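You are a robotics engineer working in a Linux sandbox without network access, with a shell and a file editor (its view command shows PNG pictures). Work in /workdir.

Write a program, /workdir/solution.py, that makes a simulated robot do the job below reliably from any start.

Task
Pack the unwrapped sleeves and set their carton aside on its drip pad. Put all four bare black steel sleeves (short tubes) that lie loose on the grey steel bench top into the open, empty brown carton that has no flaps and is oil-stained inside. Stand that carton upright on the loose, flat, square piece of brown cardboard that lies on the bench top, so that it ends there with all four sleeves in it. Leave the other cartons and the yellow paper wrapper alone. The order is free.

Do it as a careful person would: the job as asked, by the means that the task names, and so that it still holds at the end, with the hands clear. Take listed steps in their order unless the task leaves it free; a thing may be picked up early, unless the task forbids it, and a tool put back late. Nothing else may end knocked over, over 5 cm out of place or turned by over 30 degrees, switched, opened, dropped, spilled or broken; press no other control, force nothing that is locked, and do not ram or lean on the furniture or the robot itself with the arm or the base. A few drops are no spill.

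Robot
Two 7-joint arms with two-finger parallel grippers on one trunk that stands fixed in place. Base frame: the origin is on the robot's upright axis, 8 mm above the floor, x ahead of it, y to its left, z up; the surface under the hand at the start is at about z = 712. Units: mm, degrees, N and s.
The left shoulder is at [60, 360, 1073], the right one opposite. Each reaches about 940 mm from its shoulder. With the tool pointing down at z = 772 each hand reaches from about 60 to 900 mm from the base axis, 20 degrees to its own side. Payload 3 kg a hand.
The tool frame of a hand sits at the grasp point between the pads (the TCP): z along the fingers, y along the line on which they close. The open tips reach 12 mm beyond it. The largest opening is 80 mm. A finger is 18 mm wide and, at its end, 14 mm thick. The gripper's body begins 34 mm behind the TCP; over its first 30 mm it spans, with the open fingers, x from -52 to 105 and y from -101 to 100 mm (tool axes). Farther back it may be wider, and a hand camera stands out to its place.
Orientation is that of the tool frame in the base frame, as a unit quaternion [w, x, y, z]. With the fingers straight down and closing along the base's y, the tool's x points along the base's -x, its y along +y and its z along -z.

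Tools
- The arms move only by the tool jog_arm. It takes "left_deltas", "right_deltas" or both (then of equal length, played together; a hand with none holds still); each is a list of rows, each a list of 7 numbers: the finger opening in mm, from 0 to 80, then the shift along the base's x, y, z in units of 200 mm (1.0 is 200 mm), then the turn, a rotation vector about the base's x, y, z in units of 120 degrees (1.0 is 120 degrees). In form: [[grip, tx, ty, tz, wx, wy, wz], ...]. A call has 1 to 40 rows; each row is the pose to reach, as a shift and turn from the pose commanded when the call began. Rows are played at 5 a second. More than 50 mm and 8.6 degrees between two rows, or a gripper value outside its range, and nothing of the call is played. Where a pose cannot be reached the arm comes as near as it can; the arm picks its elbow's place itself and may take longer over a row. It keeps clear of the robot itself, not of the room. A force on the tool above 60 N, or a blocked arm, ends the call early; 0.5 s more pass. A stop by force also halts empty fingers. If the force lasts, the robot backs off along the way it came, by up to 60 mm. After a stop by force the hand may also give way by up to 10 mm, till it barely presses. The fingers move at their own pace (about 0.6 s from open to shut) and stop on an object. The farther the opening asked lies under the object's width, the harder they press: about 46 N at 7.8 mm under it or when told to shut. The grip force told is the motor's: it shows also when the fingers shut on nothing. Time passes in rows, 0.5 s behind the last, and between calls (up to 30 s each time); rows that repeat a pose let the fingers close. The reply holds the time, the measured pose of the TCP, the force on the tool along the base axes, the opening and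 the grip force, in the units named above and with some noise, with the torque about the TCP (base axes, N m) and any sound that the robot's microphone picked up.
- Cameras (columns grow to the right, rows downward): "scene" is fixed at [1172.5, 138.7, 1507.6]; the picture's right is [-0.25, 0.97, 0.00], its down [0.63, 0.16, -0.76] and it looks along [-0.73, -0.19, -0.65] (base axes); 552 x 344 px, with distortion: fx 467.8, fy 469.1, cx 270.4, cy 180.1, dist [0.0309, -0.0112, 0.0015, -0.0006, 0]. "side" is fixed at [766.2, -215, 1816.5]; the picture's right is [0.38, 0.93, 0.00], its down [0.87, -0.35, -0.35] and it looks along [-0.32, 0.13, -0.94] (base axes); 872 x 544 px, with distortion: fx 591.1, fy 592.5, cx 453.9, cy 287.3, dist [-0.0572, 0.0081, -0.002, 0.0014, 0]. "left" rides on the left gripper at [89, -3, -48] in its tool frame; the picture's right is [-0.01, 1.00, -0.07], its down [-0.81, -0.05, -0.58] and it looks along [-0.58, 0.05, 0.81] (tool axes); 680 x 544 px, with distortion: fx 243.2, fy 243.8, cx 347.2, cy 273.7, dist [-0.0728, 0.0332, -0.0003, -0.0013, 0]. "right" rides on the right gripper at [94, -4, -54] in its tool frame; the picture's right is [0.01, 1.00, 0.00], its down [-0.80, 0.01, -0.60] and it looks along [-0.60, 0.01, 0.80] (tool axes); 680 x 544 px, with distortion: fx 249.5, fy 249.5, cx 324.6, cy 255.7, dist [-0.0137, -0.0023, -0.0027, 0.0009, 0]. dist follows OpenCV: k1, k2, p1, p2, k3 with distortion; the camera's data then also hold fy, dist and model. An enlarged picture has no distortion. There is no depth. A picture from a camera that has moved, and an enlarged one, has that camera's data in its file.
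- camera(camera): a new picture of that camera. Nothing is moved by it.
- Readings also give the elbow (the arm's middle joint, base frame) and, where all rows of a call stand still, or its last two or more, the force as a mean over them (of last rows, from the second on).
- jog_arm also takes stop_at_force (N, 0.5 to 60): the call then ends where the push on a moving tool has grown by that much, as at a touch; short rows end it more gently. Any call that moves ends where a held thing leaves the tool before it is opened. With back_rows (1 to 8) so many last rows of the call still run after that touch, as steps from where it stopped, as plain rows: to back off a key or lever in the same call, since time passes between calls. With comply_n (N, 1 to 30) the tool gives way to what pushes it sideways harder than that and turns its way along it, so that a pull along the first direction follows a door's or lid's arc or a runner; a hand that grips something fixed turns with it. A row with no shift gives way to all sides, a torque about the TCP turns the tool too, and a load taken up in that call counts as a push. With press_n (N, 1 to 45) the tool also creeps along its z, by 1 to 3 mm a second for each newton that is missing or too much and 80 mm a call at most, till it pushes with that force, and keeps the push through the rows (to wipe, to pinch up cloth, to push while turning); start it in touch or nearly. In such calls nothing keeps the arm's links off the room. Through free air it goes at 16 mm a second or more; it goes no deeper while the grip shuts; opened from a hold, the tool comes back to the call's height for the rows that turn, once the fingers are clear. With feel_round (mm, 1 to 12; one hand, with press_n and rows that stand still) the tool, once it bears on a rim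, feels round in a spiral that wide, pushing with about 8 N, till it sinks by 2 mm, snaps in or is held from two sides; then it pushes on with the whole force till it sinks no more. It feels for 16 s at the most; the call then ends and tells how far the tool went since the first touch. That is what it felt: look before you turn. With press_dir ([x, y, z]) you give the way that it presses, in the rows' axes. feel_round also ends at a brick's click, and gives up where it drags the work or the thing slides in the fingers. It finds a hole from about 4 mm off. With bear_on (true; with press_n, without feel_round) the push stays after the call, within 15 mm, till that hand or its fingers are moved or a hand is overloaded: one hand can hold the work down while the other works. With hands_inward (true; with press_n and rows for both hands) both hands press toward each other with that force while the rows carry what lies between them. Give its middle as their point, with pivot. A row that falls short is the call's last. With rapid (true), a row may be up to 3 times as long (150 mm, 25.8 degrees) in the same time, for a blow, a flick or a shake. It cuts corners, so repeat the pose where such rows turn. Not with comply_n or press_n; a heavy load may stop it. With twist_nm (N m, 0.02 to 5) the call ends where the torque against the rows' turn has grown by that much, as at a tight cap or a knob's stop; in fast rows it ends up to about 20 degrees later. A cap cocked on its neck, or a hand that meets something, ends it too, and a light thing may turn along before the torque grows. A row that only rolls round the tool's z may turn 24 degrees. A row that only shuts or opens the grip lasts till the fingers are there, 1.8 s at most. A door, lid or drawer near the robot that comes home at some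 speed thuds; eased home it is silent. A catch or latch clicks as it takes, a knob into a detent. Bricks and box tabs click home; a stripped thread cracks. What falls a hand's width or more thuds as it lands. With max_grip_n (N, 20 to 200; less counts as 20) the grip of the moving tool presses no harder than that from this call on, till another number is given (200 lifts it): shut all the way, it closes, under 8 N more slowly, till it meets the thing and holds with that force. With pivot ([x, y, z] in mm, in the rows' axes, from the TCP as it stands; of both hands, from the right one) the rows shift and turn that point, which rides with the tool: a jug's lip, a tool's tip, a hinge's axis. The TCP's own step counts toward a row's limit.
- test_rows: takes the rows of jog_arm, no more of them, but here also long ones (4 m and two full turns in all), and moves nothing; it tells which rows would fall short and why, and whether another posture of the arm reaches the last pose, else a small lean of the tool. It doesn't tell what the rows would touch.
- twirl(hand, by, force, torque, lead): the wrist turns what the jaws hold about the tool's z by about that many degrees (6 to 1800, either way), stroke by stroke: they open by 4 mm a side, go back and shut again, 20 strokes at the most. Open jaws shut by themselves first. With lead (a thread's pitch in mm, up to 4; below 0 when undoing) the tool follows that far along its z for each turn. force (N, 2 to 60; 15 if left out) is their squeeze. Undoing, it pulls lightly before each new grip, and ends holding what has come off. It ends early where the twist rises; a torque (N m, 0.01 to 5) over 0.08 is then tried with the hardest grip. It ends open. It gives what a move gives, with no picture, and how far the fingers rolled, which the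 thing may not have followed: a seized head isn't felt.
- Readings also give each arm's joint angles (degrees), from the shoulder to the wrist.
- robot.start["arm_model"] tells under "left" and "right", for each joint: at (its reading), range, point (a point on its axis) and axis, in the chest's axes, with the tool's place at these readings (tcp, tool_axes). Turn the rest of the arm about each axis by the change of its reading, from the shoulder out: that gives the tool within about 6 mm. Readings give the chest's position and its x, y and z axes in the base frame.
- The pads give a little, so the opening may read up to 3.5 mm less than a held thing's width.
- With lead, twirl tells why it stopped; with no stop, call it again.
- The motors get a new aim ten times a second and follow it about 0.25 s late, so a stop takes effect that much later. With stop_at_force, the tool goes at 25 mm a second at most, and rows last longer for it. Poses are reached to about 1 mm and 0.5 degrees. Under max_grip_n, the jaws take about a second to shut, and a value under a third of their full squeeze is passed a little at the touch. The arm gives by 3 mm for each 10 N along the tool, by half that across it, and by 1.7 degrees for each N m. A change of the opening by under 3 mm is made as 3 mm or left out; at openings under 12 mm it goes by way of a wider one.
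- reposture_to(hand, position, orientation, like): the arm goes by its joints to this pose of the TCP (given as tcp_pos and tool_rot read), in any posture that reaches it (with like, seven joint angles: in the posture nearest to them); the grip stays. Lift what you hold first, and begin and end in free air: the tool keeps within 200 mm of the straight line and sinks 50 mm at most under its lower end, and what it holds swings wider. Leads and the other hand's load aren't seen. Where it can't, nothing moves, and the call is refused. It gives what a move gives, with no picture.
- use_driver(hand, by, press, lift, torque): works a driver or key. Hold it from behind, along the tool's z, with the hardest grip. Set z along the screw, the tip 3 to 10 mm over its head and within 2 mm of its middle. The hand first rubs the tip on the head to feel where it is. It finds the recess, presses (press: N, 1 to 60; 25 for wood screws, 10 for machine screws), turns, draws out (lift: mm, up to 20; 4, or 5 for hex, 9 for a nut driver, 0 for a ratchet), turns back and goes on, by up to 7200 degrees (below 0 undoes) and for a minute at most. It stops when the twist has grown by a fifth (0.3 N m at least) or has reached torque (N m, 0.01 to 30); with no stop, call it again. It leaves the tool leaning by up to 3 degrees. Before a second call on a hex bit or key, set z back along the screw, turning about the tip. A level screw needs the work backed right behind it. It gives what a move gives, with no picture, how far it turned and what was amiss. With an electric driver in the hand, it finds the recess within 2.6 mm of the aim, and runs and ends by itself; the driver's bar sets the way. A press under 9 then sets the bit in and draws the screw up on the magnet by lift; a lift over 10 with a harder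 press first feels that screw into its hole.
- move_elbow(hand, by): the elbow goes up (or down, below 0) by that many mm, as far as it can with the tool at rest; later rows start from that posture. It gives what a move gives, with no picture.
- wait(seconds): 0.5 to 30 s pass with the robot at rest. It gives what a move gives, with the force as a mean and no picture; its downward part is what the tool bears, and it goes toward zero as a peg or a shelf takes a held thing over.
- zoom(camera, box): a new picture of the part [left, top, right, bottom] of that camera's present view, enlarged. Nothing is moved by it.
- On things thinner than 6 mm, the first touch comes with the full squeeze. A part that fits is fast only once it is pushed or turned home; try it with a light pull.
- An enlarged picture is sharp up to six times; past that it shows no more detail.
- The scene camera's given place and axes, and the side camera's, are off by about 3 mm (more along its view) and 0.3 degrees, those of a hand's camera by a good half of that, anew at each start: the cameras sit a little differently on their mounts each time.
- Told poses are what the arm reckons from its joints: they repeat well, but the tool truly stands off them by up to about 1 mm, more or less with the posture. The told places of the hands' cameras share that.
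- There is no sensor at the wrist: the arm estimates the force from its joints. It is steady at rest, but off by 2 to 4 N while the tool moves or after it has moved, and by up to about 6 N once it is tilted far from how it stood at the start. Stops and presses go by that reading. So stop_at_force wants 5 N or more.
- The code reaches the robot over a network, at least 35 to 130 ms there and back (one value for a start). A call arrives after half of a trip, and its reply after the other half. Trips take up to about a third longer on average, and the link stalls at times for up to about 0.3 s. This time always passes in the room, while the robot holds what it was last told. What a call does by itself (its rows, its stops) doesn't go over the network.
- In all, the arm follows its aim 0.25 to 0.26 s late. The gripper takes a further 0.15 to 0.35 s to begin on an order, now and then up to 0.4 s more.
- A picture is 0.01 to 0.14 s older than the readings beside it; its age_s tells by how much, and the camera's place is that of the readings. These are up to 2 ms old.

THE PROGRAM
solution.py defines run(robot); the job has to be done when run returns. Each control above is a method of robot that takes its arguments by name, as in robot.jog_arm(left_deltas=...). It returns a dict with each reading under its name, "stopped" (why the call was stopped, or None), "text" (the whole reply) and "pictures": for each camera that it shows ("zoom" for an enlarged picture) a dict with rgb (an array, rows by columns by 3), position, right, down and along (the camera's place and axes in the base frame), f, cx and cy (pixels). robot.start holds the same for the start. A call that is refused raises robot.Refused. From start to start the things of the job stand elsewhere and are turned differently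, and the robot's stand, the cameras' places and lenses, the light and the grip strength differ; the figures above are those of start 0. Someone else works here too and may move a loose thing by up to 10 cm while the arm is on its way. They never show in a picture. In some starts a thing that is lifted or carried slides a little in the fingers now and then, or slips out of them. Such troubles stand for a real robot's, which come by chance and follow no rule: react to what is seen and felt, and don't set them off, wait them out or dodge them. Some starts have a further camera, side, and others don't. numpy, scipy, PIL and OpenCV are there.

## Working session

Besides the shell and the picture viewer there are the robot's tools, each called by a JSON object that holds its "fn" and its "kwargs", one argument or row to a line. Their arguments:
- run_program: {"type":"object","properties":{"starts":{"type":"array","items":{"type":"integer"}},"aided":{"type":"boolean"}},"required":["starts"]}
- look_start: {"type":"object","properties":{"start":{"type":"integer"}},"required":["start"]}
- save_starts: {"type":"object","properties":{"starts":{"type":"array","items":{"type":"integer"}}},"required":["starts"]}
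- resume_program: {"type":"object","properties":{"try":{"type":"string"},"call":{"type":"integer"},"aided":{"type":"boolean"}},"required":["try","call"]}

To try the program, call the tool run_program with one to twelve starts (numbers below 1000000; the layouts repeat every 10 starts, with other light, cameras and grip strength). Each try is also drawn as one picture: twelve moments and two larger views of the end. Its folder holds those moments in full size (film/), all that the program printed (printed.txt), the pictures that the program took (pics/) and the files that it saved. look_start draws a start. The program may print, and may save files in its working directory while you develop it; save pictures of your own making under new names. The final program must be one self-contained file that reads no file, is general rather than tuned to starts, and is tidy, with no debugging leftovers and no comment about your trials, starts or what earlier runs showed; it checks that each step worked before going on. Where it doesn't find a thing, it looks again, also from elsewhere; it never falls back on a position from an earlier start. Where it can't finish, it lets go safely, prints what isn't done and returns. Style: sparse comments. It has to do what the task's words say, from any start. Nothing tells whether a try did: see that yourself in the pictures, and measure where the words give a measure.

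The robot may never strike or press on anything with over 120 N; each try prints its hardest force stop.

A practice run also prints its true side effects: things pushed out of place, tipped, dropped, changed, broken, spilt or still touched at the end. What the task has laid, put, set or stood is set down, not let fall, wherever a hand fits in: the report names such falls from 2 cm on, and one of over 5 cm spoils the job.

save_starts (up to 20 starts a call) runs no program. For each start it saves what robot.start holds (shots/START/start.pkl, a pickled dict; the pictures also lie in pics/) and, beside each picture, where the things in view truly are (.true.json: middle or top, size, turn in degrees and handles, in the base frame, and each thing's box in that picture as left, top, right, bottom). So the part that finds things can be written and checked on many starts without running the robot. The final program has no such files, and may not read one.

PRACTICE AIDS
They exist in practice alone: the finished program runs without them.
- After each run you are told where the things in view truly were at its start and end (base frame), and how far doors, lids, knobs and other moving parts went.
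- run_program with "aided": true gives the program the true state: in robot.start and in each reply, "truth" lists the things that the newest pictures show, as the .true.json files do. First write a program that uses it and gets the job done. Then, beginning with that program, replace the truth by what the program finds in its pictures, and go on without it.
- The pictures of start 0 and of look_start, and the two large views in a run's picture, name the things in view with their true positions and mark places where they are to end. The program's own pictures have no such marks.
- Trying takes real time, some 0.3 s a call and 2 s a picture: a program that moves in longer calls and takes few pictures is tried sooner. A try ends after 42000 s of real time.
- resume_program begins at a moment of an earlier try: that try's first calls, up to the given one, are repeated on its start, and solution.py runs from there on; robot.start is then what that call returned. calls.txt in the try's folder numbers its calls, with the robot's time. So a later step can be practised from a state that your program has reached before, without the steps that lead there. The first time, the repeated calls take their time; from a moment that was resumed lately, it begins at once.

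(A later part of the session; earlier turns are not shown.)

```bash
cd /workdir/dev && cat p3*.py
```

```text
def disc(diameter):
    n = 2 * int(diameter / 2) + 1
    return cv2.getStructuringElement(cv2.MORPH_ELLIPSE, (n, n))


def contrast(values, width):
    """Each value less the median of its surroundings; nan stays nan."""
    unseen = np.isnan(values)
    if unseen.all():
        return values
    share = cv2.GaussianBlur((~unseen).astype(np.float32), (0, 0), width / 3)
    smooth = cv2.GaussianBlur(np.nan_to_num(values), (0, 0), width / 3) / (share + 1e-6)
    levels = np.clip(128 + 64 * np.where(unseen, smooth, values), 0, 255).round().astype(np.uint8)
    return values - (cv2.medianBlur(levels, 2 * int(width / 2) + 1) / 64 - 2)


def steel_marks(view, points, step):
    """Near 1 where something dark with shiny streaks shows on the bench."""
    grey = view.sample(view.grey, points)
    other = ((view.sample(view.brown, points) > 0.5) | (grey > 0.7)).astype(np.uint8)
    other = cv2.dilate(cv2.morphologyEx(other, cv2.MORPH_OPEN, disc(20 / step)), disc(5 / step))
    grey[other > 0] = np.nan
    change = np.nan_to_num(contrast(grey, 70 / step))
    dark, shiny = (np.clip((sign * change - 0.1) / 0.25, 0, 1) for sign in (-1, 1))
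    marks = np.maximum(dark, np.minimum(shiny, cv2.dilate(dark, disc(20 / step))))
    return np.where(np.isnan(grey), np.nan, cv2.morphologyEx(marks, cv2.MORPH_CLOSE, disc(12 / step)))


def stands_out(marks, cells, sleeve):
    """The marks' mean on a sleeve less their mean on its worst side."""
    def mean(*area):
        index = (sleeve.world(grid(*area, 2)) - cells[0, 0]) / (cells[1, 1] - cells[0, 0])
        values = ndimage.map_coordinates(marks, index.T, order=0, cval=np.nan)
        return np.nan_to_num(values, nan=0.25).mean()

    x, y = sleeve.half + 8
    sides = (-36, 36, y, y + 6), (-36, 36, -y - 6, -y), (x, x + 8, -14, 14), (-x - 8, -x, -14, 14)
    return mean(-36, 36, -10, 10) - max(mean(*side) for side in sides)


def apparent_size(sleeve, eye):
    along, across = np.minimum(np.abs(sleeve.local(eye)) / (eye[2] - sleeve.foot), 1.2)
    return SLEEVE_SIZE[0] + 0.8 * along * SLEEVE_SIZE[1], np.hypot(1, across) * SLEEVE_SIZE[1]


def joint_marks(views, cells, z, step):
    points = at(cells, z)
    total, weight = 0.0, 1e-9
    for view in views:
        marks = steel_marks(view, points, step)
        steep = (view.eye[2] - z) / np.linalg.norm(points - view.eye, axis=-1)
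        share = np.isfinite(marks) * (steep > (0.54 if len(views) > 2 else 0.42)) * steep ** 4
        total, weight = total + share * np.nan_to_num(marks), weight + share
    return np.where(weight > 0.01, total / weight, np.nan)


def find_lying(views, bench, area=AREA, step=2.5, least=0.3, size=(83, 25)):
    """Sleeves that lie on the bench, each with its score."""
    cells = grid(*area, step)
    marks = joint_marks(views, cells, bench + SLEEVE_SIZE[2] / 2, step)
    score, yaw = match_rectangle(marks, step, size, (-9, 0), (0, 12), np.arange(0, 180, 2 * step))
    for match, xy, angle in peaks(score, yaw, cells, least, (130, 40)):
        match = (match + stands_out(marks, cells, Thing(xy, angle, size, bench))) / 2
        if match > least:
            yield match, Thing(xy, angle, SLEEVE_SIZE, bench)


def find_standing(views, bench, area=AREA, step=2.5, least=0.4):
    """Sleeves that stand on end, each with its score; this takes views from several sides."""
    cells = grid(*area, step)
    marks = np.minimum(*(joint_marks(views, cells, bench + h * SLEEVE_SIZE[0], step) for h in (0.15, 0.85)))
    score, yaw = match_rectangle(marks, step, (22, 22), (-12, -2), (5, 15), [0.0])
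    for match, xy, _ in peaks(score, yaw, cells, least, (60, 60)):
        yield 0.75 * match, Thing(xy, 0.0, SLEEVE_SIZE[::-1], bench)


def find_packed(view, carton):
    """Sleeves in the carton: seen from above, each shows a colourless stripe along its top."""
    cells = grid(*around(carton.xy, 160), 1.0)
    points = at(cells, carton.foot + FLOOR + 0.8 * SLEEVE_SIZE[2])
    opening = view.cover(at(carton.outline(-WALL - 2), carton.top))
    hidden = ~(view.sample(opening, points) > 0.5) | (carton.outside(cells) > 5)
    if hidden.all():
        return []
    tint = np.where(hidden, np.nan, view.sample(view.tint, points))
    marks = np.nan_to_num(np.clip((0.85 - tint / np.nanmedian(tint)) / 0.45, 0, 1))
    found = []
    while len(found) < SLEEVES:
        score, yaw = match_rectangle(marks, 1.0, (79, 14), (-8, 0), (0, 7), np.arange(0, 180, 2))
        best = np.unravel_index(np.argmax(score), score.shape)
        if score[best] < 0.4:
            break
        found.append(Thing(cells[best], float(yaw[best]), SLEEVE_SIZE, carton.foot + FLOOR))
        marks[found[-1].outside(cells) < 0] = 0
    return found


def find_held(view, pose):
    """How far the held sleeve's middle lies beyond the fingers, judged by its black bore."""
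    ring = np.insert(heading(np.arange(0, 360, 15)), 0, 0, axis=1)
    rings = ring * (BORE / 2 + np.array([0.7, -0.7]))[:, None, None]
    ends = np.stack(np.meshgrid(np.arange(0, 75.0), np.arange(-2, 2.1, 0.5), np.arange(-10, 12, 0.5)),
                    axis=-1).reshape(-1, 3)
    pixels = view.project(pose.place(ends[:, None, None] + rings)).astype(np.float32)
    image = cv2.GaussianBlur(view.grey, (0, 0), 0.8)
    rim, bore = (cv2.remap(image, np.ascontiguousarray(pixels[:, k]), None, cv2.INTER_LINEAR)
                 for k in (0, 1))
    score = np.tanh(rim - bore).mean(axis=1)
    return SLEEVE_SIZE[0] / 2 - ends[np.argmax(score), 0] if score.max() > 0.55 else None


class Space:
    """What stands on the bench: room that looks solid in some picture and empty in none."""
    STEP = 6.0

    def __init__(self, bench):
        self.bench = bench
        self.cells = grid(AREA[0] + 60, AREA[1] + 60, AREA[2] - 60, AREA[3] + 60, self.STEP)
        self.points = np.stack([at(self.cells, bench + h) for h in range(6, 170, 12)], axis=2)
        self.solid = np.zeros(self.points.shape[:3], bool)
        self.empty = np.zeros_like(self.solid)
        self.distance = None

    def carve(self, view, carton, pad):
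        solid = cv2.morphologyEx((view.brown | (view.grey > 0.7)).astype(np.uint8),
                                 cv2.MORPH_OPEN, disc(9)) | view.brown
        solid[view.cover(pad.corners(8))] = 0
        seen = view.sample(masked(view, solid, [carton], 6), self.points)
        self.solid |= seen > 0.5
        self.empty |= seen < 0.5
        before = np.linalg.norm(self.cells - view.eye[:2], axis=-1) < apart(carton.xy, view.eye) - 60
        self.empty |= ((view.sample(view.cover(carton.corners(6)), self.points) > 0.5)
                       & (before[..., None] | (self.points[..., 2] > carton.top)))
        self.empty[(carton.outside(self.cells) < 12) | (pad.outside(self.cells) < 8)] = True
        self.distance = None

    def heights(self):
        full = self.solid & ~self.empty
        full &= full[..., :9].any(axis=2, keepdims=True)
        heights = 12 * np.logical_or.accumulate(full[..., ::-1], axis=2).sum(axis=2)
        return ndimage.grey_closing(ndimage.grey_opening(heights, 3), 3)

    def clearance(self, points):
        """How far the points are from whatever stands on the bench, the job's own things aside."""
        if self.distance is None:
            free = np.arange(0, 330, self.STEP) >= self.heights()[..., None]
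            outside, inside = (ndimage.distance_transform_edt(mask) for mask in (free, ~free))
            self.distance = self.STEP * np.where(free, outside - 0.5, 0.5 - inside)
        index = (points - (*self.cells[0, 0], self.bench + self.STEP / 2)) / self.STEP
        return ndimage.map_coordinates(self.distance, np.moveaxis(index, -1, 0), order=1,
                                       mode="nearest")
```

```bash
cd /workdir/dev && cat p6*.py
```

```text
# ---------------------------------------------------------------- the job

class Job:
    def __init__(self, robot):
        readings = dict(robot.start)
        self.arms = [Arm(robot, name, readings) for name in ("left", "right")]
        self.bench = BENCH_ABOUT
        self.carton = self.pad = self.space = self.packer = self.middle = self.grasp = None
        self.loose, self.packed, self.dismissed, self.on_bench = [], [], [], []
        self.inspected = self.bench_felt = self.false_alarm = False

    @property
    def travel_height(self):
        return self.bench + TRAVEL

    @property
    def wanted(self):
        """The likeliest of the loose sleeves, as many as are still to be packed."""
        return self.loose[:SLEEVES - len(self.packed)]

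    def park(self, arm):
        rest = Pose(np.array([380.0, 470.0 * arm.side, self.bench + 380]), 0.0)
        if np.linalg.norm(arm.pose.pos - rest.pos) > 30:
            arm.travel(rest, self.travel_height)

    def go(self, arm, pose, speed=200.0):
        for other in self.arms:
            if other is not arm:
                self.park(other)
        return arm.travel(pose, self.travel_height, speed)

    def look_from(self, arm, xy, height, yaw, pitch=0.0):
        if arm.grip > 0:
            arm.grip = 80.0
        self.go(arm, arm.viewpoint(at(xy, self.bench + height), yaw, pitch))
        return arm.look()

    def nearest_arm(self, xy):
        return min(self.arms, key=lambda arm: abs(apart(xy, arm.shoulder) - 480))

    def carve(self, views):
        for view in views:
            self.space.carve(view, self.carton, self.pad)

    def open_place(self, arms, keep_off):
        """The most open place on the bench that the arms reach; keep_off pairs things with leeway."""
        cells = grid(*AREA, 15).reshape(-1, 2)
        beyond_known = (at(cells, 1.0) @ ConvexHull(self.on_bench).equations.T).max(axis=1)
        room = [self.space.clearance(at(cells, self.bench + 50)), 70 - beyond_known]
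        room += [850 - np.linalg.norm(cells - arm.shoulder[:2], axis=1) for arm in arms]
        room += [thing.outside(cells) + leeway for thing, leeway in keep_off]
        merit = np.minimum(np.min(room, axis=0), 165) - 0.1 * np.linalg.norm(cells - self.middle, axis=1)
        return cells[np.argmax(merit)]

    # ---- finding things

    def overview(self, stations):
        return [self.look_from(arm, (x, y * arm.side), height, -yaw * arm.side, 15)
                for arm in self.arms for x, y, height, yaw in stations]

    def survey(self):
        views = []
        for stations in STATIONS:
            newest = self.overview(stations)
            for some in (views + newest, newest) if views else (newest,):
                carton = find_box(some, CARTON_SIZE, BENCH_ABOUT, (3, 3, 2, 20))
                pad = carton and find_box(some, PAD_SIZE, carton.foot, (4, 4, 0.01, 4), hiding=[carton])
                if pad:
                    return self.adopt(some, carton, pad)
            views = newest
        raise Trouble("the carton and its pad were not both found")

    def adopt(self, views, carton, pad):
        self.bench = (carton.foot + pad.foot) / 2
        self.carton, self.pad = replace(carton, foot=self.bench), replace(pad, foot=self.bench)
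        self.packer = min(self.arms, key=lambda arm: apart(pad.xy, arm.shoulder))
        self.middle = carton.xy
        self.on_bench = [*carton.outline(), *pad.outline()]
        self.space = Space(self.bench)
        self.note_sleeves(views)

    def correct_bench(self, by):
        self.bench += by
        self.carton.foot += by
        self.pad.foot += by
        self.bench_felt = True

    def note_sleeves(self, views):
        def misses(sleeve):
            return sum(apart(sleeve.xy, s.xy) < 25 and s.size == sleeve.size for s in self.dismissed)

        self.carve(views)
        found = [*find_lying(views, self.bench), *find_standing(views, self.bench)]
        found.sort(key=lambda f: (misses(f[1]), -f[0]))
        self.loose = []
        for _, sleeve in found:
            twin = any(s.size != sleeve.size and apart(s.xy, sleeve.xy) < 60 for s in self.loose)
            if self.plausible(sleeve) and misses(sleeve) < 2 and not twin:
                self.loose.append(sleeve)

    def plausible(self, sleeve):
        return (self.carton.outside(sleeve.xy) > 0 and sleeve.xy[0] > AREA[0] + 40
                and self.space.clearance(at([sleeve.xy], self.bench + 24))[0] > -25)

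    def search(self):
        self.note_sleeves(self.overview(sum(STATIONS, ())))
        self.look_inside()
        if len(self.packed) < SLEEVES and not self.loose:
            raise Trouble("no further sleeve was found that could be taken")

    def refit_carton(self, views, guess):
        carton = (fit_box(views, guess, PLACE_ONLY)
                  or find_box(views, guess.size, guess.foot, PLACE_ONLY, around(guess.xy, 330)))
        if carton:
            self.carton = replace(guess, xy=carton.xy, yaw=guess.yaw + wrap(carton.yaw - guess.yaw, 180))
        return bool(carton)

    def find_carton(self):
        guess = self.carton
        view = self.look_from(self.packer, guess.xy - (60, 0), 480, 0, 20)
        if not (self.refit_carton([view], guess)
                or any(self.refit_carton(self.overview(s), guess) for s in STATIONS)):
            raise Trouble("the carton was lost from sight")

    def corner_views(self):
        arm, carton = self.packer, self.carton
        corners = carton.outline(60)
        pair = min((corners[::2], corners[1::2]), key=lambda p: max(apart(c, arm.shoulder) for c in p))
        return [self.look_from(arm, xy, 350, np.degrees(np.arctan2(*(carton.xy - xy)[::-1])))
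                for xy in pair]

    def inspect(self):
        """Looks at the carton from two opposite corners, to see how it stands to the pad."""
        views = self.corner_views()
        if not self.refit_carton(views, self.carton):
            self.find_carton()
            views = self.corner_views()
        self.track_pad(views)
        self.carton.foot = self.pad.top if self.pad.outside(self.carton.xy) < 0 else self.bench
        self.carve(views)
        self.inspected = True

    def track_pad(self, views):
        """Keeps the pad's place unless bench shows there, or cardboard shows beside it."""
        cells = grid(*around(self.pad.xy, 300), 4)
        seen = brown_slice(views, cells, self.pad.top, [self.carton])
        outside = self.pad.outside(cells)
        bare = np.sum((seen < 0.5) & (outside < -6))
        strays = np.sum((seen > 0.5) & (outside > 8) & (outside < 24))
        if bare + strays >= 25:
            self.pad = match_pad([v.without(self.carton.corners(3)) for v in views], cells, seen, self.pad)

    def look_inside(self):
        arm = self.packer
        for _ in range(3):
            before, yaw = self.carton, arm.pose.yaw
            view = self.look_from(arm, before.xy - 40 * heading(yaw), 340, yaw, 20)
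            if not self.refit_carton([view], before):
                self.find_carton()
            elif apart(before.xy, self.carton.xy) < 20:
                self.packed = find_packed(view, self.carton)
                return

    @property
    def seated(self):
        slack = 20 if self.packed else 12
        return (apart(self.carton.xy, self.pad.xy) < slack
                and abs(wrap(self.carton.yaw - self.pad.yaw, 180)) < slack / 2)

    # ---- the carton

    def plan_carry(self, goal):
        arm, carton, plans = self.packer, self.carton, []
        for cost, stops in carton_routes(carton, goal, self.space):
            for wall, hand_turn in itertools.product((0, 90, 180, 270), (90, -90)):
                start = pinch_pose(carton, wall, hand_turn)
                hand_turn += arm.unwound(start).yaw - start.yaw
                poses = [pinch_pose(box, wall, hand_turn) for box in carton_way(carton, stops)]
                if all(arm.reaches(pose) and pose.pos[0] > AREA[0] + 60 for pose in poses):
                    free = min(self.space.clearance(pose.place(BODY)).min() for pose in poses[::2])
                    plans.append((cost + 40 * max(25 - free, 0) + 120 * (wall % 180 > 0),
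                                  stops, wall, hand_turn, poses))
        for _, stops, wall, hand_turn, poses in sorted(plans, key=lambda plan: plan[0]):
            if arm.can_follow(poses[0].level(self.travel_height), *poses[::4], poses[-1]):
                return stops, wall, hand_turn
        raise Trouble("the carton cannot be carried to its place")

    def carton_shifted(self):
        """Whether the fixed camera shows the pinched carton displaced along the pinched wall."""
        carton, view = self.carton, self.packer.look("scene")
        guesses = (replace(carton, xy=carton.xy + shift * heading(self.packer.pose.yaw))
                   for shift in (0, 35, -35, 70, -70, 100, -100))
        fit = next(filter(None, (fit_box([view], guess, PLACE_ONLY) for guess in guesses)), carton)
        return apart(fit.xy, carton.xy) > 22

    def move_carton(self, goal, surface):
        """Pinches a wall and stands the carton at the goal; the result is inspected."""
        arm, before = self.packer, self.carton
        stops, wall, hand_turn = self.plan_carry(goal)
        arm.grip = 50.0
        self.go(arm, pinch_pose(before, wall, hand_turn).raised(135))
        if not self.refit_carton([arm.look()], before) or apart(before.xy, self.carton.xy) > 12:
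            return self.inspect()
        stops[0, :2] = self.carton.xy
        stops[3:, 2] += before.yaw - self.carton.yaw
        way = carton_way(self.carton, stops)
        poses = [pinch_pose(box, wall, hand_turn) for box in way]
        arm.grip = 30.0
        if arm.move(poses[0].raised(50)) and arm.move(poses[0], feel=8):
            arm.set_grip(0.0, 45 if self.packed else 30)
        shifted = arm.holds_wall and not self.false_alarm and self.carton_shifted()
        if arm.holds_wall and not shifted:
            self.carry_carton(way, poses, surface)
        arm.set_grip(30.0)
        arm.move(arm.pose.raised(60), speed=80)
        self.inspect()
        self.false_alarm = shifted and apart(self.carton.xy, way[0].xy) < 12

    def carry_carton(self, way, poses, surface):
        arm, foot = self.packer, self.carton.foot
        hurdles = [s.size[2] for s in self.wanted if any(box.outside(s.outline()).min() < 20 for box in way)]
        lift = self.bench + max(hurdles, default=10) + 20 - foot
        arrived = (arm.move(poses[0].raised(lift), speed=50) and arm.holds_wall
                   and arm.move(*[pose.raised(lift) for pose in poses], speed=125))
        surface = surface if arrived else self.bench
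        if arm.holds_wall:
            arm.touch_down(poses[0].pos[2] - foot + surface)
        nearest = np.argmin([apart(p.pos, arm.pose.pos) + abs(p.yaw - arm.pose.yaw) for p in poses])
        self.carton = replace(way[nearest], foot=surface)

    # ---- the sleeves: seeing and planning

    def sighted(self, view, sleeve, radius):
        """The lying sleeve as this picture shows it, if it is within radius of where it was."""
        others = [s for s in self.wanted if s is not sleeve]
        found = find_lying([view], self.bench, around(sleeve.xy, radius + 80), 1.0, 0.4,
                           apparent_size(sleeve, view.eye))
        found = [s for score, s in found
                 if apart(s.xy, sleeve.xy) < (radius if score > 0.58 else min(radius, 25))
                 and self.plausible(s) and all(apart(s.xy, other.xy) > 15 for other in others)]
        return min(found, key=lambda s: apart(s.xy, sleeve.xy), default=None)

    def examine(self, sleeve, slot):
        """Measures the sleeve from close above; where it is gone, looks for it from higher up."""
        likely = ([g for g in self.grasps(sleeve, [self.packer], [(slot.offset, 0)]) if g.clearance > 0]
                  or self.grasps(sleeve, self.arms, [(0, 0)]))
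        arm, yaw = (likely[0].arm, likely[0].pose.yaw) if likely else (self.nearest_arm(sleeve.xy), 0.0)
        height = 250
        for _ in range(4):
            view = self.look_from(arm, sleeve.xy - 0.22 * height * heading(yaw), height, yaw, 8)
            seen = self.sighted(view, sleeve, 140)
            if seen:
                settled = apart(seen.xy, sleeve.xy) < 20 and height < 300
                sleeve.xy, sleeve.yaw, height = seen.xy, seen.yaw, 250
                if settled:
                    self.carve([view])
                    return True
            elif height < 300:
                height = 420
            else:
                break
        return False

    def look_around(self, sleeve, angles, height):
        arm = self.nearest_arm(sleeve.xy)
        views = [self.look_from(arm, sleeve.xy + 170 * heading(a), height, a + 180, 10) for a in angles]
        self.carve(views)
        return views

    def examine_standing(self, sleeve):
        views = self.look_around(sleeve, (135, 225), 320)
        for _, seen in find_standing(views, self.bench, around(sleeve.xy, 130), 1.0, 0.55):
            sleeve.xy = seen.xy
            return True
        return False

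    def scout(self, sleeve):
        """Looks straight down past the edges of whatever stands close to the sleeve."""
        ring = sleeve.xy + 130 * heading(np.arange(0, 360, 15))
        free = self.space.clearance(at(ring, self.bench + 90))
        if free.min() < 5:
            self.look_around(sleeve, 15 * np.argmin(free) + np.array([-45, 45]), 400)

    def clearance(self, pose, opening, sleeve=None):
        body = pose.place(BODY)
        points = np.vstack([body, pose.place(fingers(opening))])
        others = [4 * distance_to(s, points).min() for s in self.wanted
                  if s is not sleeve and apart(s.xy, pose.pos) < 200]
        return min(self.space.clearance(points).min(), distance_to(self.carton, points).min(),
                   3 * (body[:, 2].min() - self.bench), *others)

    def rated(self, sleeve, arms, choices):
        """Grasps from choices of pose, offset, opening and drawback; the best first."""
        found = []
        for pose, offset, opening, drawback in choices:
            able = [(arm, arm.unwound(pose)) for arm in arms if arm.reaches(arm.unwound(pose))]
            free = self.clearance(pose, opening, sleeve) if able else 0.0
            for arm, pose in able:
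                effort = abs(pose.yaw - arm.pose.yaw) / 200 + abs(arm.stretch(pose) - 450) / 200
                found.append(Grasp(arm, pose, offset, opening, free, min(free, 24) - drawback - effort))
        return sorted(found, key=lambda grasp: -grasp.merit)

    def grasps(self, sleeve, arms, holds, pitches=(0,)):
        """Ways to take a lying sleeve; a hold is an offset and a skew, which the jaws undo as they shut."""
        choices = []
        for flip, (offset, skew), pitch, play in itertools.product((0, 180), holds, pitches, (26, 12)):
            cos, sin = heading(abs(skew))
            opening = (SLEEVE_SIZE[1] + 18 * sin) / cos + play
            yaw = sleeve.yaw + flip
            pose = Pose(at(sleeve.xy - offset * heading(yaw), 0.0), yaw + skew, pitch)
            pose = pose.level(self.bench - pose.place(fingers(opening))[:, 2].min())
            drawback = 0.08 * abs(offset) + 0.08 * abs(pitch) + 0.25 * abs(skew) - 0.1 * play
            choices.append((pose, offset, opening, drawback))
        return self.rated(sleeve, arms, choices)

    def feasible(self, grasps, least):
        for grasp in [g for g in grasps if g.clearance > least][:12]:
            if grasp.arm.can_follow(grasp.pose.level(self.travel_height), grasp.pose):
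                return grasp
        return None

    def plan_grasp(self, sleeve, slot):
        """A grasp that suits the slot, or else one that serves to lay the sleeve out in the open."""
        if sleeve.standing:
            poses = [Pose(at(sleeve.xy, sleeve.top - 20), yaw, -32) for yaw in range(0, 360, 15)]
            grasp = self.feasible(self.rated(sleeve, self.arms, [(p, -20, 60, 0) for p in poses]), 4)
            return grasp and replace(grasp, tip_over=74)
        grasp = self.feasible(self.grasps(sleeve, [self.packer], [(slot.offset, 0)]), 18)
        if grasp:
            return replace(grasp, suits=True)
        grasp = self.feasible(self.grasps(sleeve, self.arms, [(0, 0), (12, 0), (-12, 0)]), 22)
        if grasp:
            return grasp
        self.scout(sleeve)
        holds = {(a * offset, b * skew) for a in (1, 0, -1) for b in (1, -1)
                 for offset, skew in ((25, 0), (16, 16), (6, 30))}
        return self.feasible(self.grasps(sleeve, self.arms, sorted(holds), (0, -12, 20, 34, 46)), 3)

    # ---- the sleeves: handling

    def rake(self, sleeve):
        """Rolls the sleeve away from what hems it in, with the tips of the leaning fingers."""
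        choices = []
        for turn, pitch in itertools.product((90, -90), (0, -15, -30)):
            yaw = sleeve.yaw + turn
            edge = at(sleeve.xy + 17 * heading(yaw), self.bench + 8 - pitch / 5)
            pose = Pose(edge - tool_axes(yaw, pitch) @ (9, 0, TIP), yaw, pitch)
            if (apart(pose.advanced(-RAKE).pos, self.middle) < apart(pose.pos, self.middle) + 20
                    and self.clearance(pose.advanced(-RAKE), 20, sleeve) > 10):
                choices.append((pose, 0, 20, -0.1 * pitch))
        push = self.feasible(self.rated(sleeve, self.arms, choices), -4)
        if push is None:
            return False
        arm, pose = push.arm, push.pose
        arm.grip = push.opening
        pushed = (self.go(arm, pose.level(self.travel_height)) and arm.move(pose, feel=8)
                  and arm.move(pose.advanced(-RAKE), feel=12))
        arm.move(arm.pose.advanced(3 * pushed), arm.pose.level(self.travel_height), speed=100)
        return pushed

    def make_room(self, sleeve):
        """Takes the carton away from the sleeve, or the sleeve away from other things."""
        if self.carton.outside(sleeve.xy) > ELBOW_ROOM:
            return not sleeve.standing and self.rake(sleeve)
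        keep_off = [(s, -ELBOW_ROOM if s is sleeve else -10) for s in self.wanted] + [(self.pad, 15)]
        self.move_carton(replace(self.carton, xy=self.open_place([self.packer], keep_off)), self.bench)
        self.look_inside()
        return True

    def pick(self, sleeve, grasp):
        arm, pose = grasp.arm, grasp.pose
        arm.grip = max(grasp.opening, 60.0)
        ready = (self.go(arm, pose.level(self.travel_height))
                 and arm.move(pose.raised(75), speed=120, feel=10 if grasp.clearance < 25 else None))
        if ready and sleeve.standing:
            ready = arm.move(pose, feel=8)
        elif ready:
            seen = self.sighted(arm.look(), sleeve, 10)
            ready = seen and abs(wrap(seen.yaw - sleeve.yaw, 180)) < 12 and self.straddle(grasp)
        if ready:
            arm.set_grip(0.0)
            if arm.holds_sleeve:
                self.loose.remove(sleeve)
                self.grasp = grasp
                return True
            arm.set_grip(grasp.opening)
        arm.move(arm.pose.level(max(self.travel_height, arm.pose.pos[2])))
        return False

    def straddle(self, grasp):
        """Brings the open fingers down to the bench; False if they land on something else."""
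        arm = grasp.arm
        arm.grip = grasp.opening
        high = arm.touch_down(grasp.pose.pos[2])
        if not -12 < high < (7 if self.bench_felt else 10):
            return False
        if not self.bench_felt and not grasp.pose.pitch and self.pad.outside(arm.pose.pos) > 50:
            self.correct_bench(high + 1)
        return arm.move(arm.pose.raised(1.5))

    def carry(self, arm, goal):
        """Takes the held sleeve to the goal, low over the bench wherever the way is free."""
        way = [pose.level(self.bench + 70) for pose in [arm.pose] + arm.path([goal], 30, 7.5)]
        blocked = [self.clearance(pose, 24) < 30 or self.carton.outside(pose.pos) < 150 for pose in way]
        blocked = np.flatnonzero(ndimage.binary_dilation(blocked))
        if len(blocked):
            first, last = blocked[[0, -1]]
            way = [way[0], way[first], *(way[i].level(self.travel_height) for i in (first, last)),
                   *way[last:-1][:1]]
        else:
            way = way[:1]
        return arm.move(*way, goal, speed=150) and arm.holds_sleeve

    def lost(self):
        """The sleeve has left the fingers: it is looked for below them."""
        arm = self.grasp.arm
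        self.loose.insert(0, sleeve_at(arm.pose, self.grasp.offset, self.bench))
        arm.move(arm.pose.level(max(self.travel_height, arm.pose.pos[2])), speed=100)
        arm.set_grip(80.0)
        if self.carton.outside(arm.pose.pos) < 80:
            count = len(self.packed)
            self.look_inside()
            if len(self.packed) > count:
                self.loose.pop(0)

    def lay_out(self):
        """Lays the held sleeve down in the open, where either hand can take it any way round."""
        grasp, arm = self.grasp, self.grasp.arm
        keep_off = [(self.carton, 0), (self.pad, 30)] + [(s, 90) for s in self.wanted]
        spot = self.open_place(self.arms, keep_off)
        pitch = grasp.pose.pitch + grasp.tip_over
        z = self.bench - Pose(np.zeros(3), 0, pitch).place(fingers(24))[:, 2].min()
        poses = [arm.unwound(Pose(at(spot - grasp.offset * heading(yaw), z), yaw, pitch))
                 for yaw in arm.pose.yaw + np.arange(0, 360, 15)]
        poses.sort(key=lambda p: abs(p.yaw - arm.pose.yaw) + 1.2 * abs(p.yaw - arm.middle_yaw(p.pos))
                   - 20 * min(self.clearance(p, 40), 25))
        above = arm.pose.level(self.travel_height)
        pose = next((p for p in poses if arm.reaches(p)
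                     and arm.can_follow(above, p.level(self.travel_height), p)), grasp.pose)
        if self.carry(arm, pose.level(self.bench + 70)):
            arm.touch_down(pose.pos[2])
        elif arm.holds_sleeve:
            arm.touch_down(z)
        if not arm.holds_sleeve:
            return self.lost()
        arm.set_grip(40.0)
        self.loose.insert(0, sleeve_at(arm.pose, grasp.offset, self.bench))
        arm.move(arm.pose.raised(40), speed=80)

    def aim(self, slot):
        """From above the carton, sees how the sleeve is held and chooses its place."""
        arm, before = self.packer, self.carton
        view = arm.look()
        offset = find_held(view, arm.pose)
        if offset is not None:
            self.grasp.offset = offset
        view = view.without(sleeve_at(arm.pose, self.grasp.offset, arm.pose.pos[2] - 17).corners(5))
        if not self.refit_carton([view], before):
            self.find_carton()
        if apart(before.xy, self.carton.xy) > 6 or slot is None:
            self.look_inside()
        return choose_slot(arm, self.carton, self.packed, self.grasp.offset)

    def pack(self, slot):
        """Lowers the held sleeve to the carton's floor; False if it is still in the hand."""
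        arm = self.packer
        self.inspected = False
        self.carry(arm, slot.entry.raised(100))
        for attempt in range(3):
            slot = arm.holds_sleeve and self.aim(None if attempt else slot)
            if not slot:
                break
            floor = self.carton.foot + FLOOR
            inside = slot.entry.level(floor + 52)
            done = (self.go(arm, slot.entry.raised(90), 150) and arm.move(inside, feel=8)
                    and arm.move(slot.pose.level(floor + 48), feel=8)
                    and arm.touch_down(floor + TIP + 1.5) < (32 if attempt else 14) and arm.holds_sleeve)
            if done:
                arm.set_grip(30.0)
            if arm.pose.pos[2] < inside.pos[2]:
                arm.move(arm.pose.level(inside.pos[2]), inside, speed=60)
            arm.move(arm.pose.level(self.travel_height), speed=120)
            if done:
                self.look_inside()
                return True
        if arm.holds_sleeve:
            return False
        self.lost()
        return True

    def fetch(self, sleeve):
        slot = choose_slot(self.packer, self.carton, self.packed)
        if slot is None:
            raise Trouble("the hand does not fit into the carton")
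        first_seen = replace(sleeve)
        if self.examine_standing(sleeve) if sleeve.standing else self.examine(sleeve, slot):
            sleeve.tries += 1
            grasp = self.plan_grasp(sleeve, slot)
            if (grasp is None or grasp.merit < 8) and sleeve.tries < 3 and self.make_room(sleeve):
                return
            if grasp and self.pick(sleeve, grasp):
                self.on_bench.append(sleeve.xy)
                if not (grasp.suits and self.pack(slot)):
                    self.lay_out()
                return
            if grasp and sleeve.tries < 4:
                return
        self.loose.remove(sleeve)
        self.dismissed.append(first_seen)

    # ---- the whole

    def work(self):
        self.survey()
        for _ in range(50):
            by_the_pad = [s for s in self.wanted
                          if self.pad.outside(s.xy) < min(ELBOW_ROOM, self.carton.outside(s.xy) - 30)]
            if not self.seated and not by_the_pad:
                self.move_carton(self.pad, self.pad.top)
                if self.packed:
                    self.look_inside()
            elif self.wanted:
                self.fetch(min(by_the_pad or self.wanted, key=lambda s: apart(s.xy, self.middle)))
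            elif len(self.packed) < SLEEVES:
                self.search()
            elif not self.inspected:
                self.inspect()
            else:
                return
        raise Trouble("too many attempts failed")

    def withdraw(self):
        for arm in self.arms:
            if arm.holds_sleeve and self.grasp:
                self.lay_out()
            elif arm.holds_wall:
                arm.touch_down(pinch_pose(replace(self.carton, foot=self.bench), 0, 0).pos[2])
                arm.set_grip(30.0)
        for arm in self.arms:
            self.park(arm)


def run(robot):
    job = Job(robot)
    try:
        job.work()
        print("Done: the carton stands on its pad with all four sleeves in it.")
    except Exception as trouble:
        where = "on" if job.pad and job.seated else "not on"
        print(f"Not done: {trouble}. The carton is {where} its pad "
              f"and holds {len(job.packed)} of {SLEEVES} sleeves.")
    try:
        job.withdraw()
    except robot.Refused as refusal:
        print(f"The hands could not be withdrawn: {refusal}")
```

```bash
cd /workdir/dev && cat p2*.py p4*.py p5*.py
```

```text
def match_rectangle(value, step, size, inner, outer, yaws):
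    """Mean value in a band within a rectangle's outline less that in a band round it.

    Returns the best score and its yaw for each cell; unseen cells count for nothing.
    """
    radius = step * np.ceil((np.hypot(*size[:2]) / 2 + outer[1]) / step)
    cells = grid(*around((0, 0), radius), step)
    signed = np.nan_to_num(value - 0.5).astype(np.float32)
    weight = np.isfinite(value).astype(np.float32)
    scores = []
    for yaw in yaws:
        d = Thing(np.zeros(2), yaw, size, 0).outside(cells)
        means = []
        for low, high in (inner, outer):
            band = np.clip(np.minimum(d - low, high - d) / step + 0.5, 0, 1).astype(np.float32)
            total, seen = (cv2.filter2D(a, -1, band / band.sum(), borderType=cv2.BORDER_CONSTANT)
                           for a in (signed, weight))
            means.append(total / (0.7 * seen + 0.3))
        scores.append(means[0] - means[1])
    return np.max(scores, axis=0), np.asarray(yaws)[np.argmax(scores, axis=0)]


def peaks(score, yaw, cells, least, spacing):
    score = score.copy()
    while score.max() > least:
        best = np.unravel_index(np.argmax(score), score.shape)
        yield score[best], cells[best], float(yaw[best])
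        score[Thing(cells[best], yaw[best], spacing, 0).outside(cells) < 0] = -1


def masked(view, image, things, grow=3.0):
    image = image.astype(np.float32)
    for thing in things:
        image[view.cover(thing.corners(grow))] = np.nan
    return image


def brown_slice(views, cells, z, hiding=()):
    """1 where every view that sees the cell shows cardboard there, nan where none sees it."""
    return np.fmin.reduce([v.sample(masked(v, v.brown, hiding), at(cells, z)) for v in views])


def silhouette(box, eye):
    """Points on the edges that outline the box from eye, in units of its half sides."""
    eye = np.append(box.local(eye) / box.half, 2 * (eye[2] - box.foot) / box.size[2] - 1)
    points, directions = [], []
    for axis in range(3 if box.size[2] > 30 else 2):
        a, b = [k for k in range(3) if k != axis]
        for sa, sb in itertools.product((1, -1), repeat=2):
            if (sa * eye[a] > 1) != (sb * eye[b] > 1):
                for t in np.linspace(-0.9, 0.9, int(box.size[axis] / 8)):
                    point = np.zeros(3)
                    point[[axis, a, b]] = t, sa, sb
                    points.append(point)
                    directions.append(np.eye(3)[axis])
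    return np.array(points), np.array(directions)


def box_points(box, unit):
    return at(box.world(unit[:, :2] * box.half), box.foot + (unit[:, 2] + 1) / 2 * box.size[2])


def brown_edges(view, box, span):
    """Where cardboard meets the bench within span of the box's outline."""
    unit, directions = silhouette(box, view.eye)
    points = box_points(box, unit)
    along = box_points(box, unit + 0.01 * directions)
    out = np.cross(along - points, points - view.eye)
    out *= np.sign(np.sum(out * (points - box.corners().mean(axis=0)), axis=1))[:, None]
    out /= np.linalg.norm(out, axis=1)[:, None]
    pixels = view.project(points)
    normal = (view.project(along) - pixels)[:, ::-1] * (1, -1)
    normal /= np.linalg.norm(normal, axis=1)[:, None] + 1e-9
    per_mm = np.sum((view.project(points + out) - pixels) * normal, axis=1)
    normal *= np.sign(per_mm)[:, None]
    per_mm = np.abs(per_mm)
    steps = np.arange(-40, 40.1, 0.5)
    lines = pixels[:, None] + normal[:, None] * steps[:, None]
    tints, rednesses = view.read(view.tint, lines), view.read(view.redness, lines)
    found, missing = [], 0
    for i, (tint, redness) in enumerate(zip(tints, rednesses)):
        near = np.abs(steps) < span * per_mm[i] + 1.5
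        edges = np.flatnonzero(near[8:-8] & (tint[8:-8] > 0.25) & (tint[9:-7] <= 0.25)
                               & (tint[:-16] > 0.3) & (tint[16:] < 0.2)) + 8
        if len(edges) == 0:
            missing += bool(np.all(tint[near] < 0.25))
            continue
        k = edges[np.argmin(np.abs(steps[edges]))]
        ramp = redness[k - 8:k + 9]
        ramp = np.maximum.accumulate(ramp[::-1])
        shift = np.interp((ramp[0] + ramp[-3]) / 2, ramp, steps[k - 8:k + 9][::-1]) / per_mm[i]
        if np.isfinite(ramp).all():
            found.append([*unit[i], *out[i], points[i] @ out[i] + shift])
    return found, missing


def fit_box(views, box, doubt=(0.01, 0.01, 0.01, 0.01), spans=(14, 7, 4)):
    """Fits a cardboard box's outline; doubt is that of its three sides and its foot.

    Returns None where the pictures don't bear the fit out.
    """
    def build(p):
        return Thing(p[:2].copy(), p[2], tuple(p[3:6]), p[6])

    def errors(p):
        return np.sum(box_points(build(p), edges[:, :3]) * edges[:, 3:6], axis=1) - edges[:, 6]

    def residuals(p):
        e = errors(p)
        return np.append(0.4 * e / (1 + (e / 1.5) ** 2) ** 0.35, (p - prior) / (30, 30, 15, *doubt))

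    p = prior = np.array([*box.xy, box.yaw, *box.size, box.foot], float)
    for span in spans:
        seen = [brown_edges(view, build(p), span) for view in views]
        edges = np.array([edge for found, _ in seen for edge in found])
        if len(edges) < 15:
            return None
        p = optimize.least_squares(residuals, p).x
    good = edges[np.abs(errors(p)) < 4]
    both_ways = min(np.sum(np.abs(good[:, k]) < 1) for k in (0, 1)) >= 5
    return build(p) if both_ways and len(good) > 6 * sum(missing for _, missing in seen) else None


def find_box(views, size, foot, doubt, area=AREA, hiding=(), least=0.55):
    cells = grid(*area, 5)
    value = brown_slice(views, cells, foot + 0.9 * size[2], hiding)
    score, yaw = match_rectangle(value, 5, size, (-50, -3), (5, 25), np.arange(0, 180, 3))
    for _, xy, angle in itertools.islice(peaks(score, yaw, cells, least, (120, 120)), 3):
        fits = [fit_box(views, Thing(xy, angle + turn, size, foot), doubt, (22, 12, 6, 4))
                for turn in (0, 90)]
        misfit = [np.abs(np.divide(f.size, size) - 1).max() if f else 1 for f in fits]
        if min(misfit) < 0.1:
            return fits[np.argmin(misfit)]
    return None


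def match_pad(views, cells, seen, pad):
    """The pad's place from the part of it that shows beside the carton."""
    score, yaw = match_rectangle(seen, 4, pad.size, (-30, 0), (0, 30), np.arange(0, 180, 2))
    best = np.unravel_index(np.argmax(score), score.shape)
    guess = replace(pad, xy=cells[best], yaw=float(yaw[best]))
    return fit_box(views, guess) or guess


# ---------------------------------------------------------------- arms

def block(x, y, z, spacing=14):
    axes = [np.linspace(a, b, 2 + int(abs(b - a) / spacing)) for a, b in (x, y, z)]
    points = np.stack(np.meshgrid(*axes, indexing="ij"), axis=-1)
    shell = np.ones(points.shape[:3], bool)
    shell[1:-1, 1:-1, 1:-1] = False
    return points[shell]


BODY = np.vstack([block((-19, 19), (-101, 101), (-100, -34)),
                  block((-52, -25), (-16, 16), (-88, -45)),
                  block((75, 108), (-14, 14), (-80, -45)),
                  block((-42, 42), (-42, 88), (-150, -102), 25),
                  block((-55, 55), (-55, 55), (-260, -165), 30)])
BODY_OUTLINE = np.array([(x, s * y) for s in (1, -1) for x, y in
                         ((52, 15), (19, 97), (10, 101.5), (-10, 101.5), (-19, 97), (-108, 13))])


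def fingers(gap):
    return np.vstack([block((-9, 9), (s * gap / 2, s * (gap / 2 + thick)), z, 10)
                      for s in (1, -1) for thick, z in ((14, (-10, TIP)), (25, (-34, -20)))])


@dataclass(eq=False)
class Pose:
    pos: np.ndarray
    yaw: float
    pitch: float = 0.0
    roll: float = 0.0

    @property
    def angles(self):
        return np.array([self.yaw, self.pitch, self.roll], float)

    @property
    def axes(self):
        return tool_axes(*self.angles)

    def level(self, z):
        return replace(self, pos=at(self.pos, z))

    def raised(self, dz):
        return self.level(self.pos[2] + dz)

    def advanced(self, distance):
        return replace(self, pos=self.pos + at(distance * heading(self.yaw), 0))

    def place(self, points):
        return points @ self.axes.T + self.pos

    def towards(self, other, share):
        return Pose(self.pos + share * (other.pos - self.pos),
                    *(self.angles + share * (other.angles - self.angles)))


class Arm:
    def __init__(self, robot, name, readings):
        self.robot, self.name, self.readings = robot, name, readings
        self.shoulder = np.add(readings["arm_model"][name]["point"][0], readings["chest position"])
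        self.side = np.sign(self.shoulder[1])
        self.grip = 80.0
        self.pose = self.measured()

    @property
    def gap(self):
        return self.readings[self.name + "_finger_gap"]

    @property
    def holds_sleeve(self):
        return self.grip == 0 and 0.7 < self.gap / SLEEVE_SIZE[1] < 1.3

    @property
    def holds_wall(self):
        return self.grip == 0 and 1.5 < self.gap < 9

    def measured(self):
        pos = np.array(self.readings[self.name + "_tcp_pos"], float)
        w, x, y, z = self.readings[self.name + "_tool_rot"]
        turn = Rotation.from_quat([x, y, z, w]) * Rotation.from_matrix(tool_axes(0)).inv()
        yaw, roll, pitch = turn.as_euler("ZXY", degrees=True)
        return self.unwound(Pose(pos, yaw, pitch, roll))

    def middle_yaw(self, pos):
        dx, dy = pos[:2] - self.shoulder[:2]
        return np.degrees(np.arctan2(dy, dx)) - 45 * self.side

    def unwound(self, pose, limit=180):
        """The same pose, its yaw counted within the wrist's range."""
        middle = self.middle_yaw(pose.pos)
        return replace(pose, yaw=middle + np.clip(wrap(pose.yaw - middle), -limit, limit))

    def stretch(self, pose):
        z = pose.axes[:, 2]
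        line = self.shoulder - (pose.pos - 207 * z)
        return np.hypot(line @ z, np.linalg.norm(np.cross(line, z)) - 88)

    def reaches(self, pose):
        return 235 < self.stretch(pose) < 695 and abs(pose.yaw - self.middle_yaw(pose.pos)) < 159

    def row(self, pose):
        turn = Rotation.from_matrix(pose.axes @ self.pose.axes.T).as_rotvec(degrees=True)
        return [float(v) for v in (self.grip, *(pose.pos - self.pose.pos) / 200, *turn / 120)]

    def path(self, poses, step, turn):
        path = [self.pose]
        for pose in poses:
            last = path[-1]
            n = 1 + int(max(np.linalg.norm(pose.pos - last.pos) / step,
                            np.abs(pose.angles - last.angles).sum() / turn))
            path += [last.towards(pose, (i + 1) / n) for i in range(n)]
        return path[1:]

    def can_follow(self, *poses):
        rows = [self.row(pose) for pose in self.path(poses, 150, 35)]
        try:
            reply = self.robot.test_rows(**{self.name + "_deltas": rows})
        except self.robot.Refused:
            return False
        return self.name + " hand would fall short" not in reply

    def play(self, path, **options):
        reply = self.robot.jog_arm(**{self.name + "_deltas": [self.row(p) for p in path]}, **options)
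        self.readings.update(reply)
        now = self.measured()
        miss = max(np.linalg.norm(now.pos - path[-1].pos), 2 * np.abs(now.angles - path[-1].angles).max())
        self.pose = now if reply["stopped"] or miss > 4 else path[-1]
        return not reply["stopped"] and miss < 10

    def move(self, *poses, speed=200.0, feel=None):
        """Goes through the poses; False if it was stopped, as at a touch of feel newtons."""
        path = self.path(poses, speed / 5, 7.5)
        options = {"stop_at_force": feel} if feel else {}
        return all(self.play(path[i:i + 40], **options) for i in range(0, len(path), 40))

    def touch_down(self, z):
        """Lowers the hand till it meets something at about z; returns by how much it stays above."""
        if self.pose.pos[2] < z + 8 or self.move(self.pose.level(z + 7), feel=8):
            self.move(self.pose.level(z - 14), speed=10, feel=6)
        return self.pose.pos[2] - z

    def set_grip(self, opening, force=200):
        self.grip = opening
        self.play([self.pose] * 3, max_grip_n=force)
        return self.gap

    def travel(self, goal, height, speed=200.0):
        """Up to the height, across and down."""
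        legs = [pose.level(height) for pose in (self.pose, goal) if pose.pos[2] < height - 1]
        return self.move(*legs, goal, speed=speed)

    def viewpoint(self, eye, yaw, pitch=0.0):
        """A pose within reach that brings the camera about to eye."""
        pose = Pose(eye - tool_axes(yaw, pitch) @ (88, 0, -52), yaw, pitch)
        outward = at(pose.pos - self.shoulder, 0) / apart(pose.pos, self.shoulder)
        for _ in range(40):
            stretch = self.stretch(self.unwound(pose, 155))
            pose.pos = pose.pos + 10 * outward * (int(stretch < 280) - int(stretch > 680))
        return self.unwound(pose, 155)

    def look(self, camera=None):
        """A picture from this hand's camera, or from a fixed one, with the hand masked out."""
        parts = [((-60, 110), (-110, 110), (-330, -25)) if camera else ((0, 24), (-105, 105), (-50, -30))]
        for s in (1, -1):
            inner = s * (self.gap / 2 - 3)
            parts += [((-12, 12), (inner, inner + s * 20), (-14, 15)),
                      ((-14, 14), (inner, inner + s * 33), (-40, -9))]
        picture = self.robot.camera(camera=camera or self.name)["pictures"][camera or self.name]
        return View(picture, [self.pose.place(np.array(list(itertools.product(*p)))) for p in parts])


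# ---------------------------------------------------------------- planning

@dataclass(eq=False)
class Grasp:
    arm: Arm
    pose: Pose
    offset: float
    opening: float
    clearance: float = 0.0
    merit: float = 0.0
    suits: bool = False
    tip_over: float = 0.0


@dataclass(eq=False)
class Slot:
    entry: Pose
    pose: Pose
    offset: float


def sleeve_at(pose, offset, floor):
    return Thing(pose.pos[:2] + offset * heading(pose.yaw), pose.yaw, SLEEVE_SIZE, floor)


def distance_to(thing, points):
    side, above = thing.outside(points), points[..., 2] - thing.top
    return np.where((side > 0) & (above > 0), np.hypot(side, above), np.maximum(side, above))


def rectangle_gaps(a, b):
    """The gap between each rectangle of a and each of b; a set is (middles, yaws, half sides)."""
    def along_axes(a, b):
        offset = np.abs(turned(b[0][None] - a[0][:, None], -a[1][:, None]))
        turn = np.abs(heading(b[1][None] - a[1][:, None]))
        extent = np.stack([turn @ b[2], turn[..., ::-1] @ b[2]], axis=-1)
        return (offset - extent - a[2]).max(axis=-1)

    return np.maximum(along_axes(a, b), along_axes(b, a).T)


def carton_slots(arm, carton, offsets):
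    """Where the hand fits into the carton: it enters midway and then shifts towards the walls."""
    slots = []
    for angle, offset in itertools.product(range(0, 360, 5), offsets):
        held = Thing(np.array([offset, 0.0]), 0.0, SLEEVE_SIZE, 0.0)
        outline = turned(np.vstack([BODY_OUTLINE, held.outline(1)]), angle)
        room = carton.half - WALL - 2
        low, high = -room - outline.min(axis=0), room - outline.max(axis=0)
        poses = [arm.unwound(Pose(at(carton.world(xy), carton.top), carton.yaw + angle))
                 for xy in [(low + high) / 2, *itertools.product(*zip(low, high))]]
        if (high - low).min() > 9 and arm.reaches(poses[0].level(carton.foot)):
            slots += [Slot(poses[0], pose, offset) for pose in poses[1:]]
    return slots


def choose_slot(arm, carton, packed, held=None):
    """The next sleeve's place, chosen so that it and those still to come keep the widest gaps."""
    later = carton_slots(arm, carton, (25, 18, 12, -25))
    slots = later + (carton_slots(arm, carton, [held]) if held is not None else [])
    first = range(len(later), len(slots)) if held is not None else range(len(slots))
    if not first:
        return None
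    yaws, tcps = np.array([s.pose.yaw for s in slots]), np.array([s.pose.pos[:2] for s in slots])
    lying = [sleeve_at(slot.pose, slot.offset, 0.0) for slot in slots] + packed
    half = np.array(SLEEVE_SIZE[:2]) / 2
    lying = np.array([s.xy for s in lying]), np.array([s.yaw for s in lying]), half
    gaps = np.minimum(rectangle_gaps(lying, (lying[0][:len(slots)], yaws, half)),
                      rectangle_gaps(lying, (tcps, yaws, np.array([10.0, 30.0]))))
    room = gaps[len(slots):].min(axis=0, initial=15.0)

    def leaves_room(i, count, gap):
        if room[i] < gap or count == 0:
            return room[i] >= gap
        free = np.flatnonzero((room >= gap) & (gaps[i] >= gap))
        follows = (gaps[np.ix_(free, free)] >= gap).astype(np.float32)
        return (len(free), follows.any(), ((follows @ follows) * follows).any())[count - 1]

    order = sorted(first, key=lambda i: (slots[i].offset < 0, abs(yaws[i] - arm.pose.yaw)))
    best, gap = slots[max(first, key=lambda i: room[i])], -12.0
    for i in order:
        handicap = 2.0 * (held is None and slots[i].offset < 0)
        while leaves_room(i, max(SLEEVES - len(packed) - 1, 0), gap + handicap):
            best, gap = slots[i], gap + 1
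    return best


def pinch_pose(carton, wall, hand_turn):
    xy = carton.world(heading(wall) * (carton.half - WALL / 2))
    return Pose(at(xy, carton.top - 24), carton.yaw + wall + hand_turn)


def carton_way(carton, stops):
    way = [stops[0]]
    for a, b in zip(stops, stops[1:]):
        steps = int(np.ceil((apart(a, b) + 3 * abs(a[2] - b[2])) / 22))
        way += list(np.linspace(a, b, steps + 1)[1:])
    return [replace(carton, xy=stop[:2], yaw=carton.yaw + stop[2]) for stop in way]


def carton_routes(carton, goal, space):
    """For both ways round, the carton's path to the goal that keeps farthest from other things."""
    rim = block(*[(-h, h) for h in carton.half], (0, 0), 20)[:, :2]
    rim = np.unique(rim[(np.abs(rim) > carton.half - 1).any(axis=1)], axis=0)
    backs = [np.zeros(2)] + [r * heading(a) for r in (40, 80) for a in range(0, 360, 30)]
    for turn in (wrap(goal.yaw - carton.yaw), wrap(goal.yaw + 180 - carton.yaw)):
        options = []
        for back, (begin, end) in itertools.product(backs, ((0, 1), (0.6, 1), (0, 0.5), (1, 1))):
            start = carton.xy + back
            stops = np.array([(*carton.xy, 0), (*start, 0), (*start + begin * (goal.xy - start), 0),
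                              (*start + end * (goal.xy - start), turn), (*goal.xy, turn)])
            cost = 0.0
            for a, b in zip(stops, stops[1:]):
                way = np.linspace(a, b, 10)
                points = way[:, None, :2] + turned(rim[None], carton.yaw + way[:, 2:])
                free = np.minimum(space.clearance(at(points, carton.foot + 40)), points[..., 0] - AREA[0])
                crowding = np.mean(np.maximum(30 - free.min(axis=1), 0) ** 2)
                cost += (apart(a, b) + 2.6 * abs(a[2] - b[2])) * (1 + crowding / 40)
            options.append((cost, stops))
        yield min(options, key=lambda option: option[0])
```

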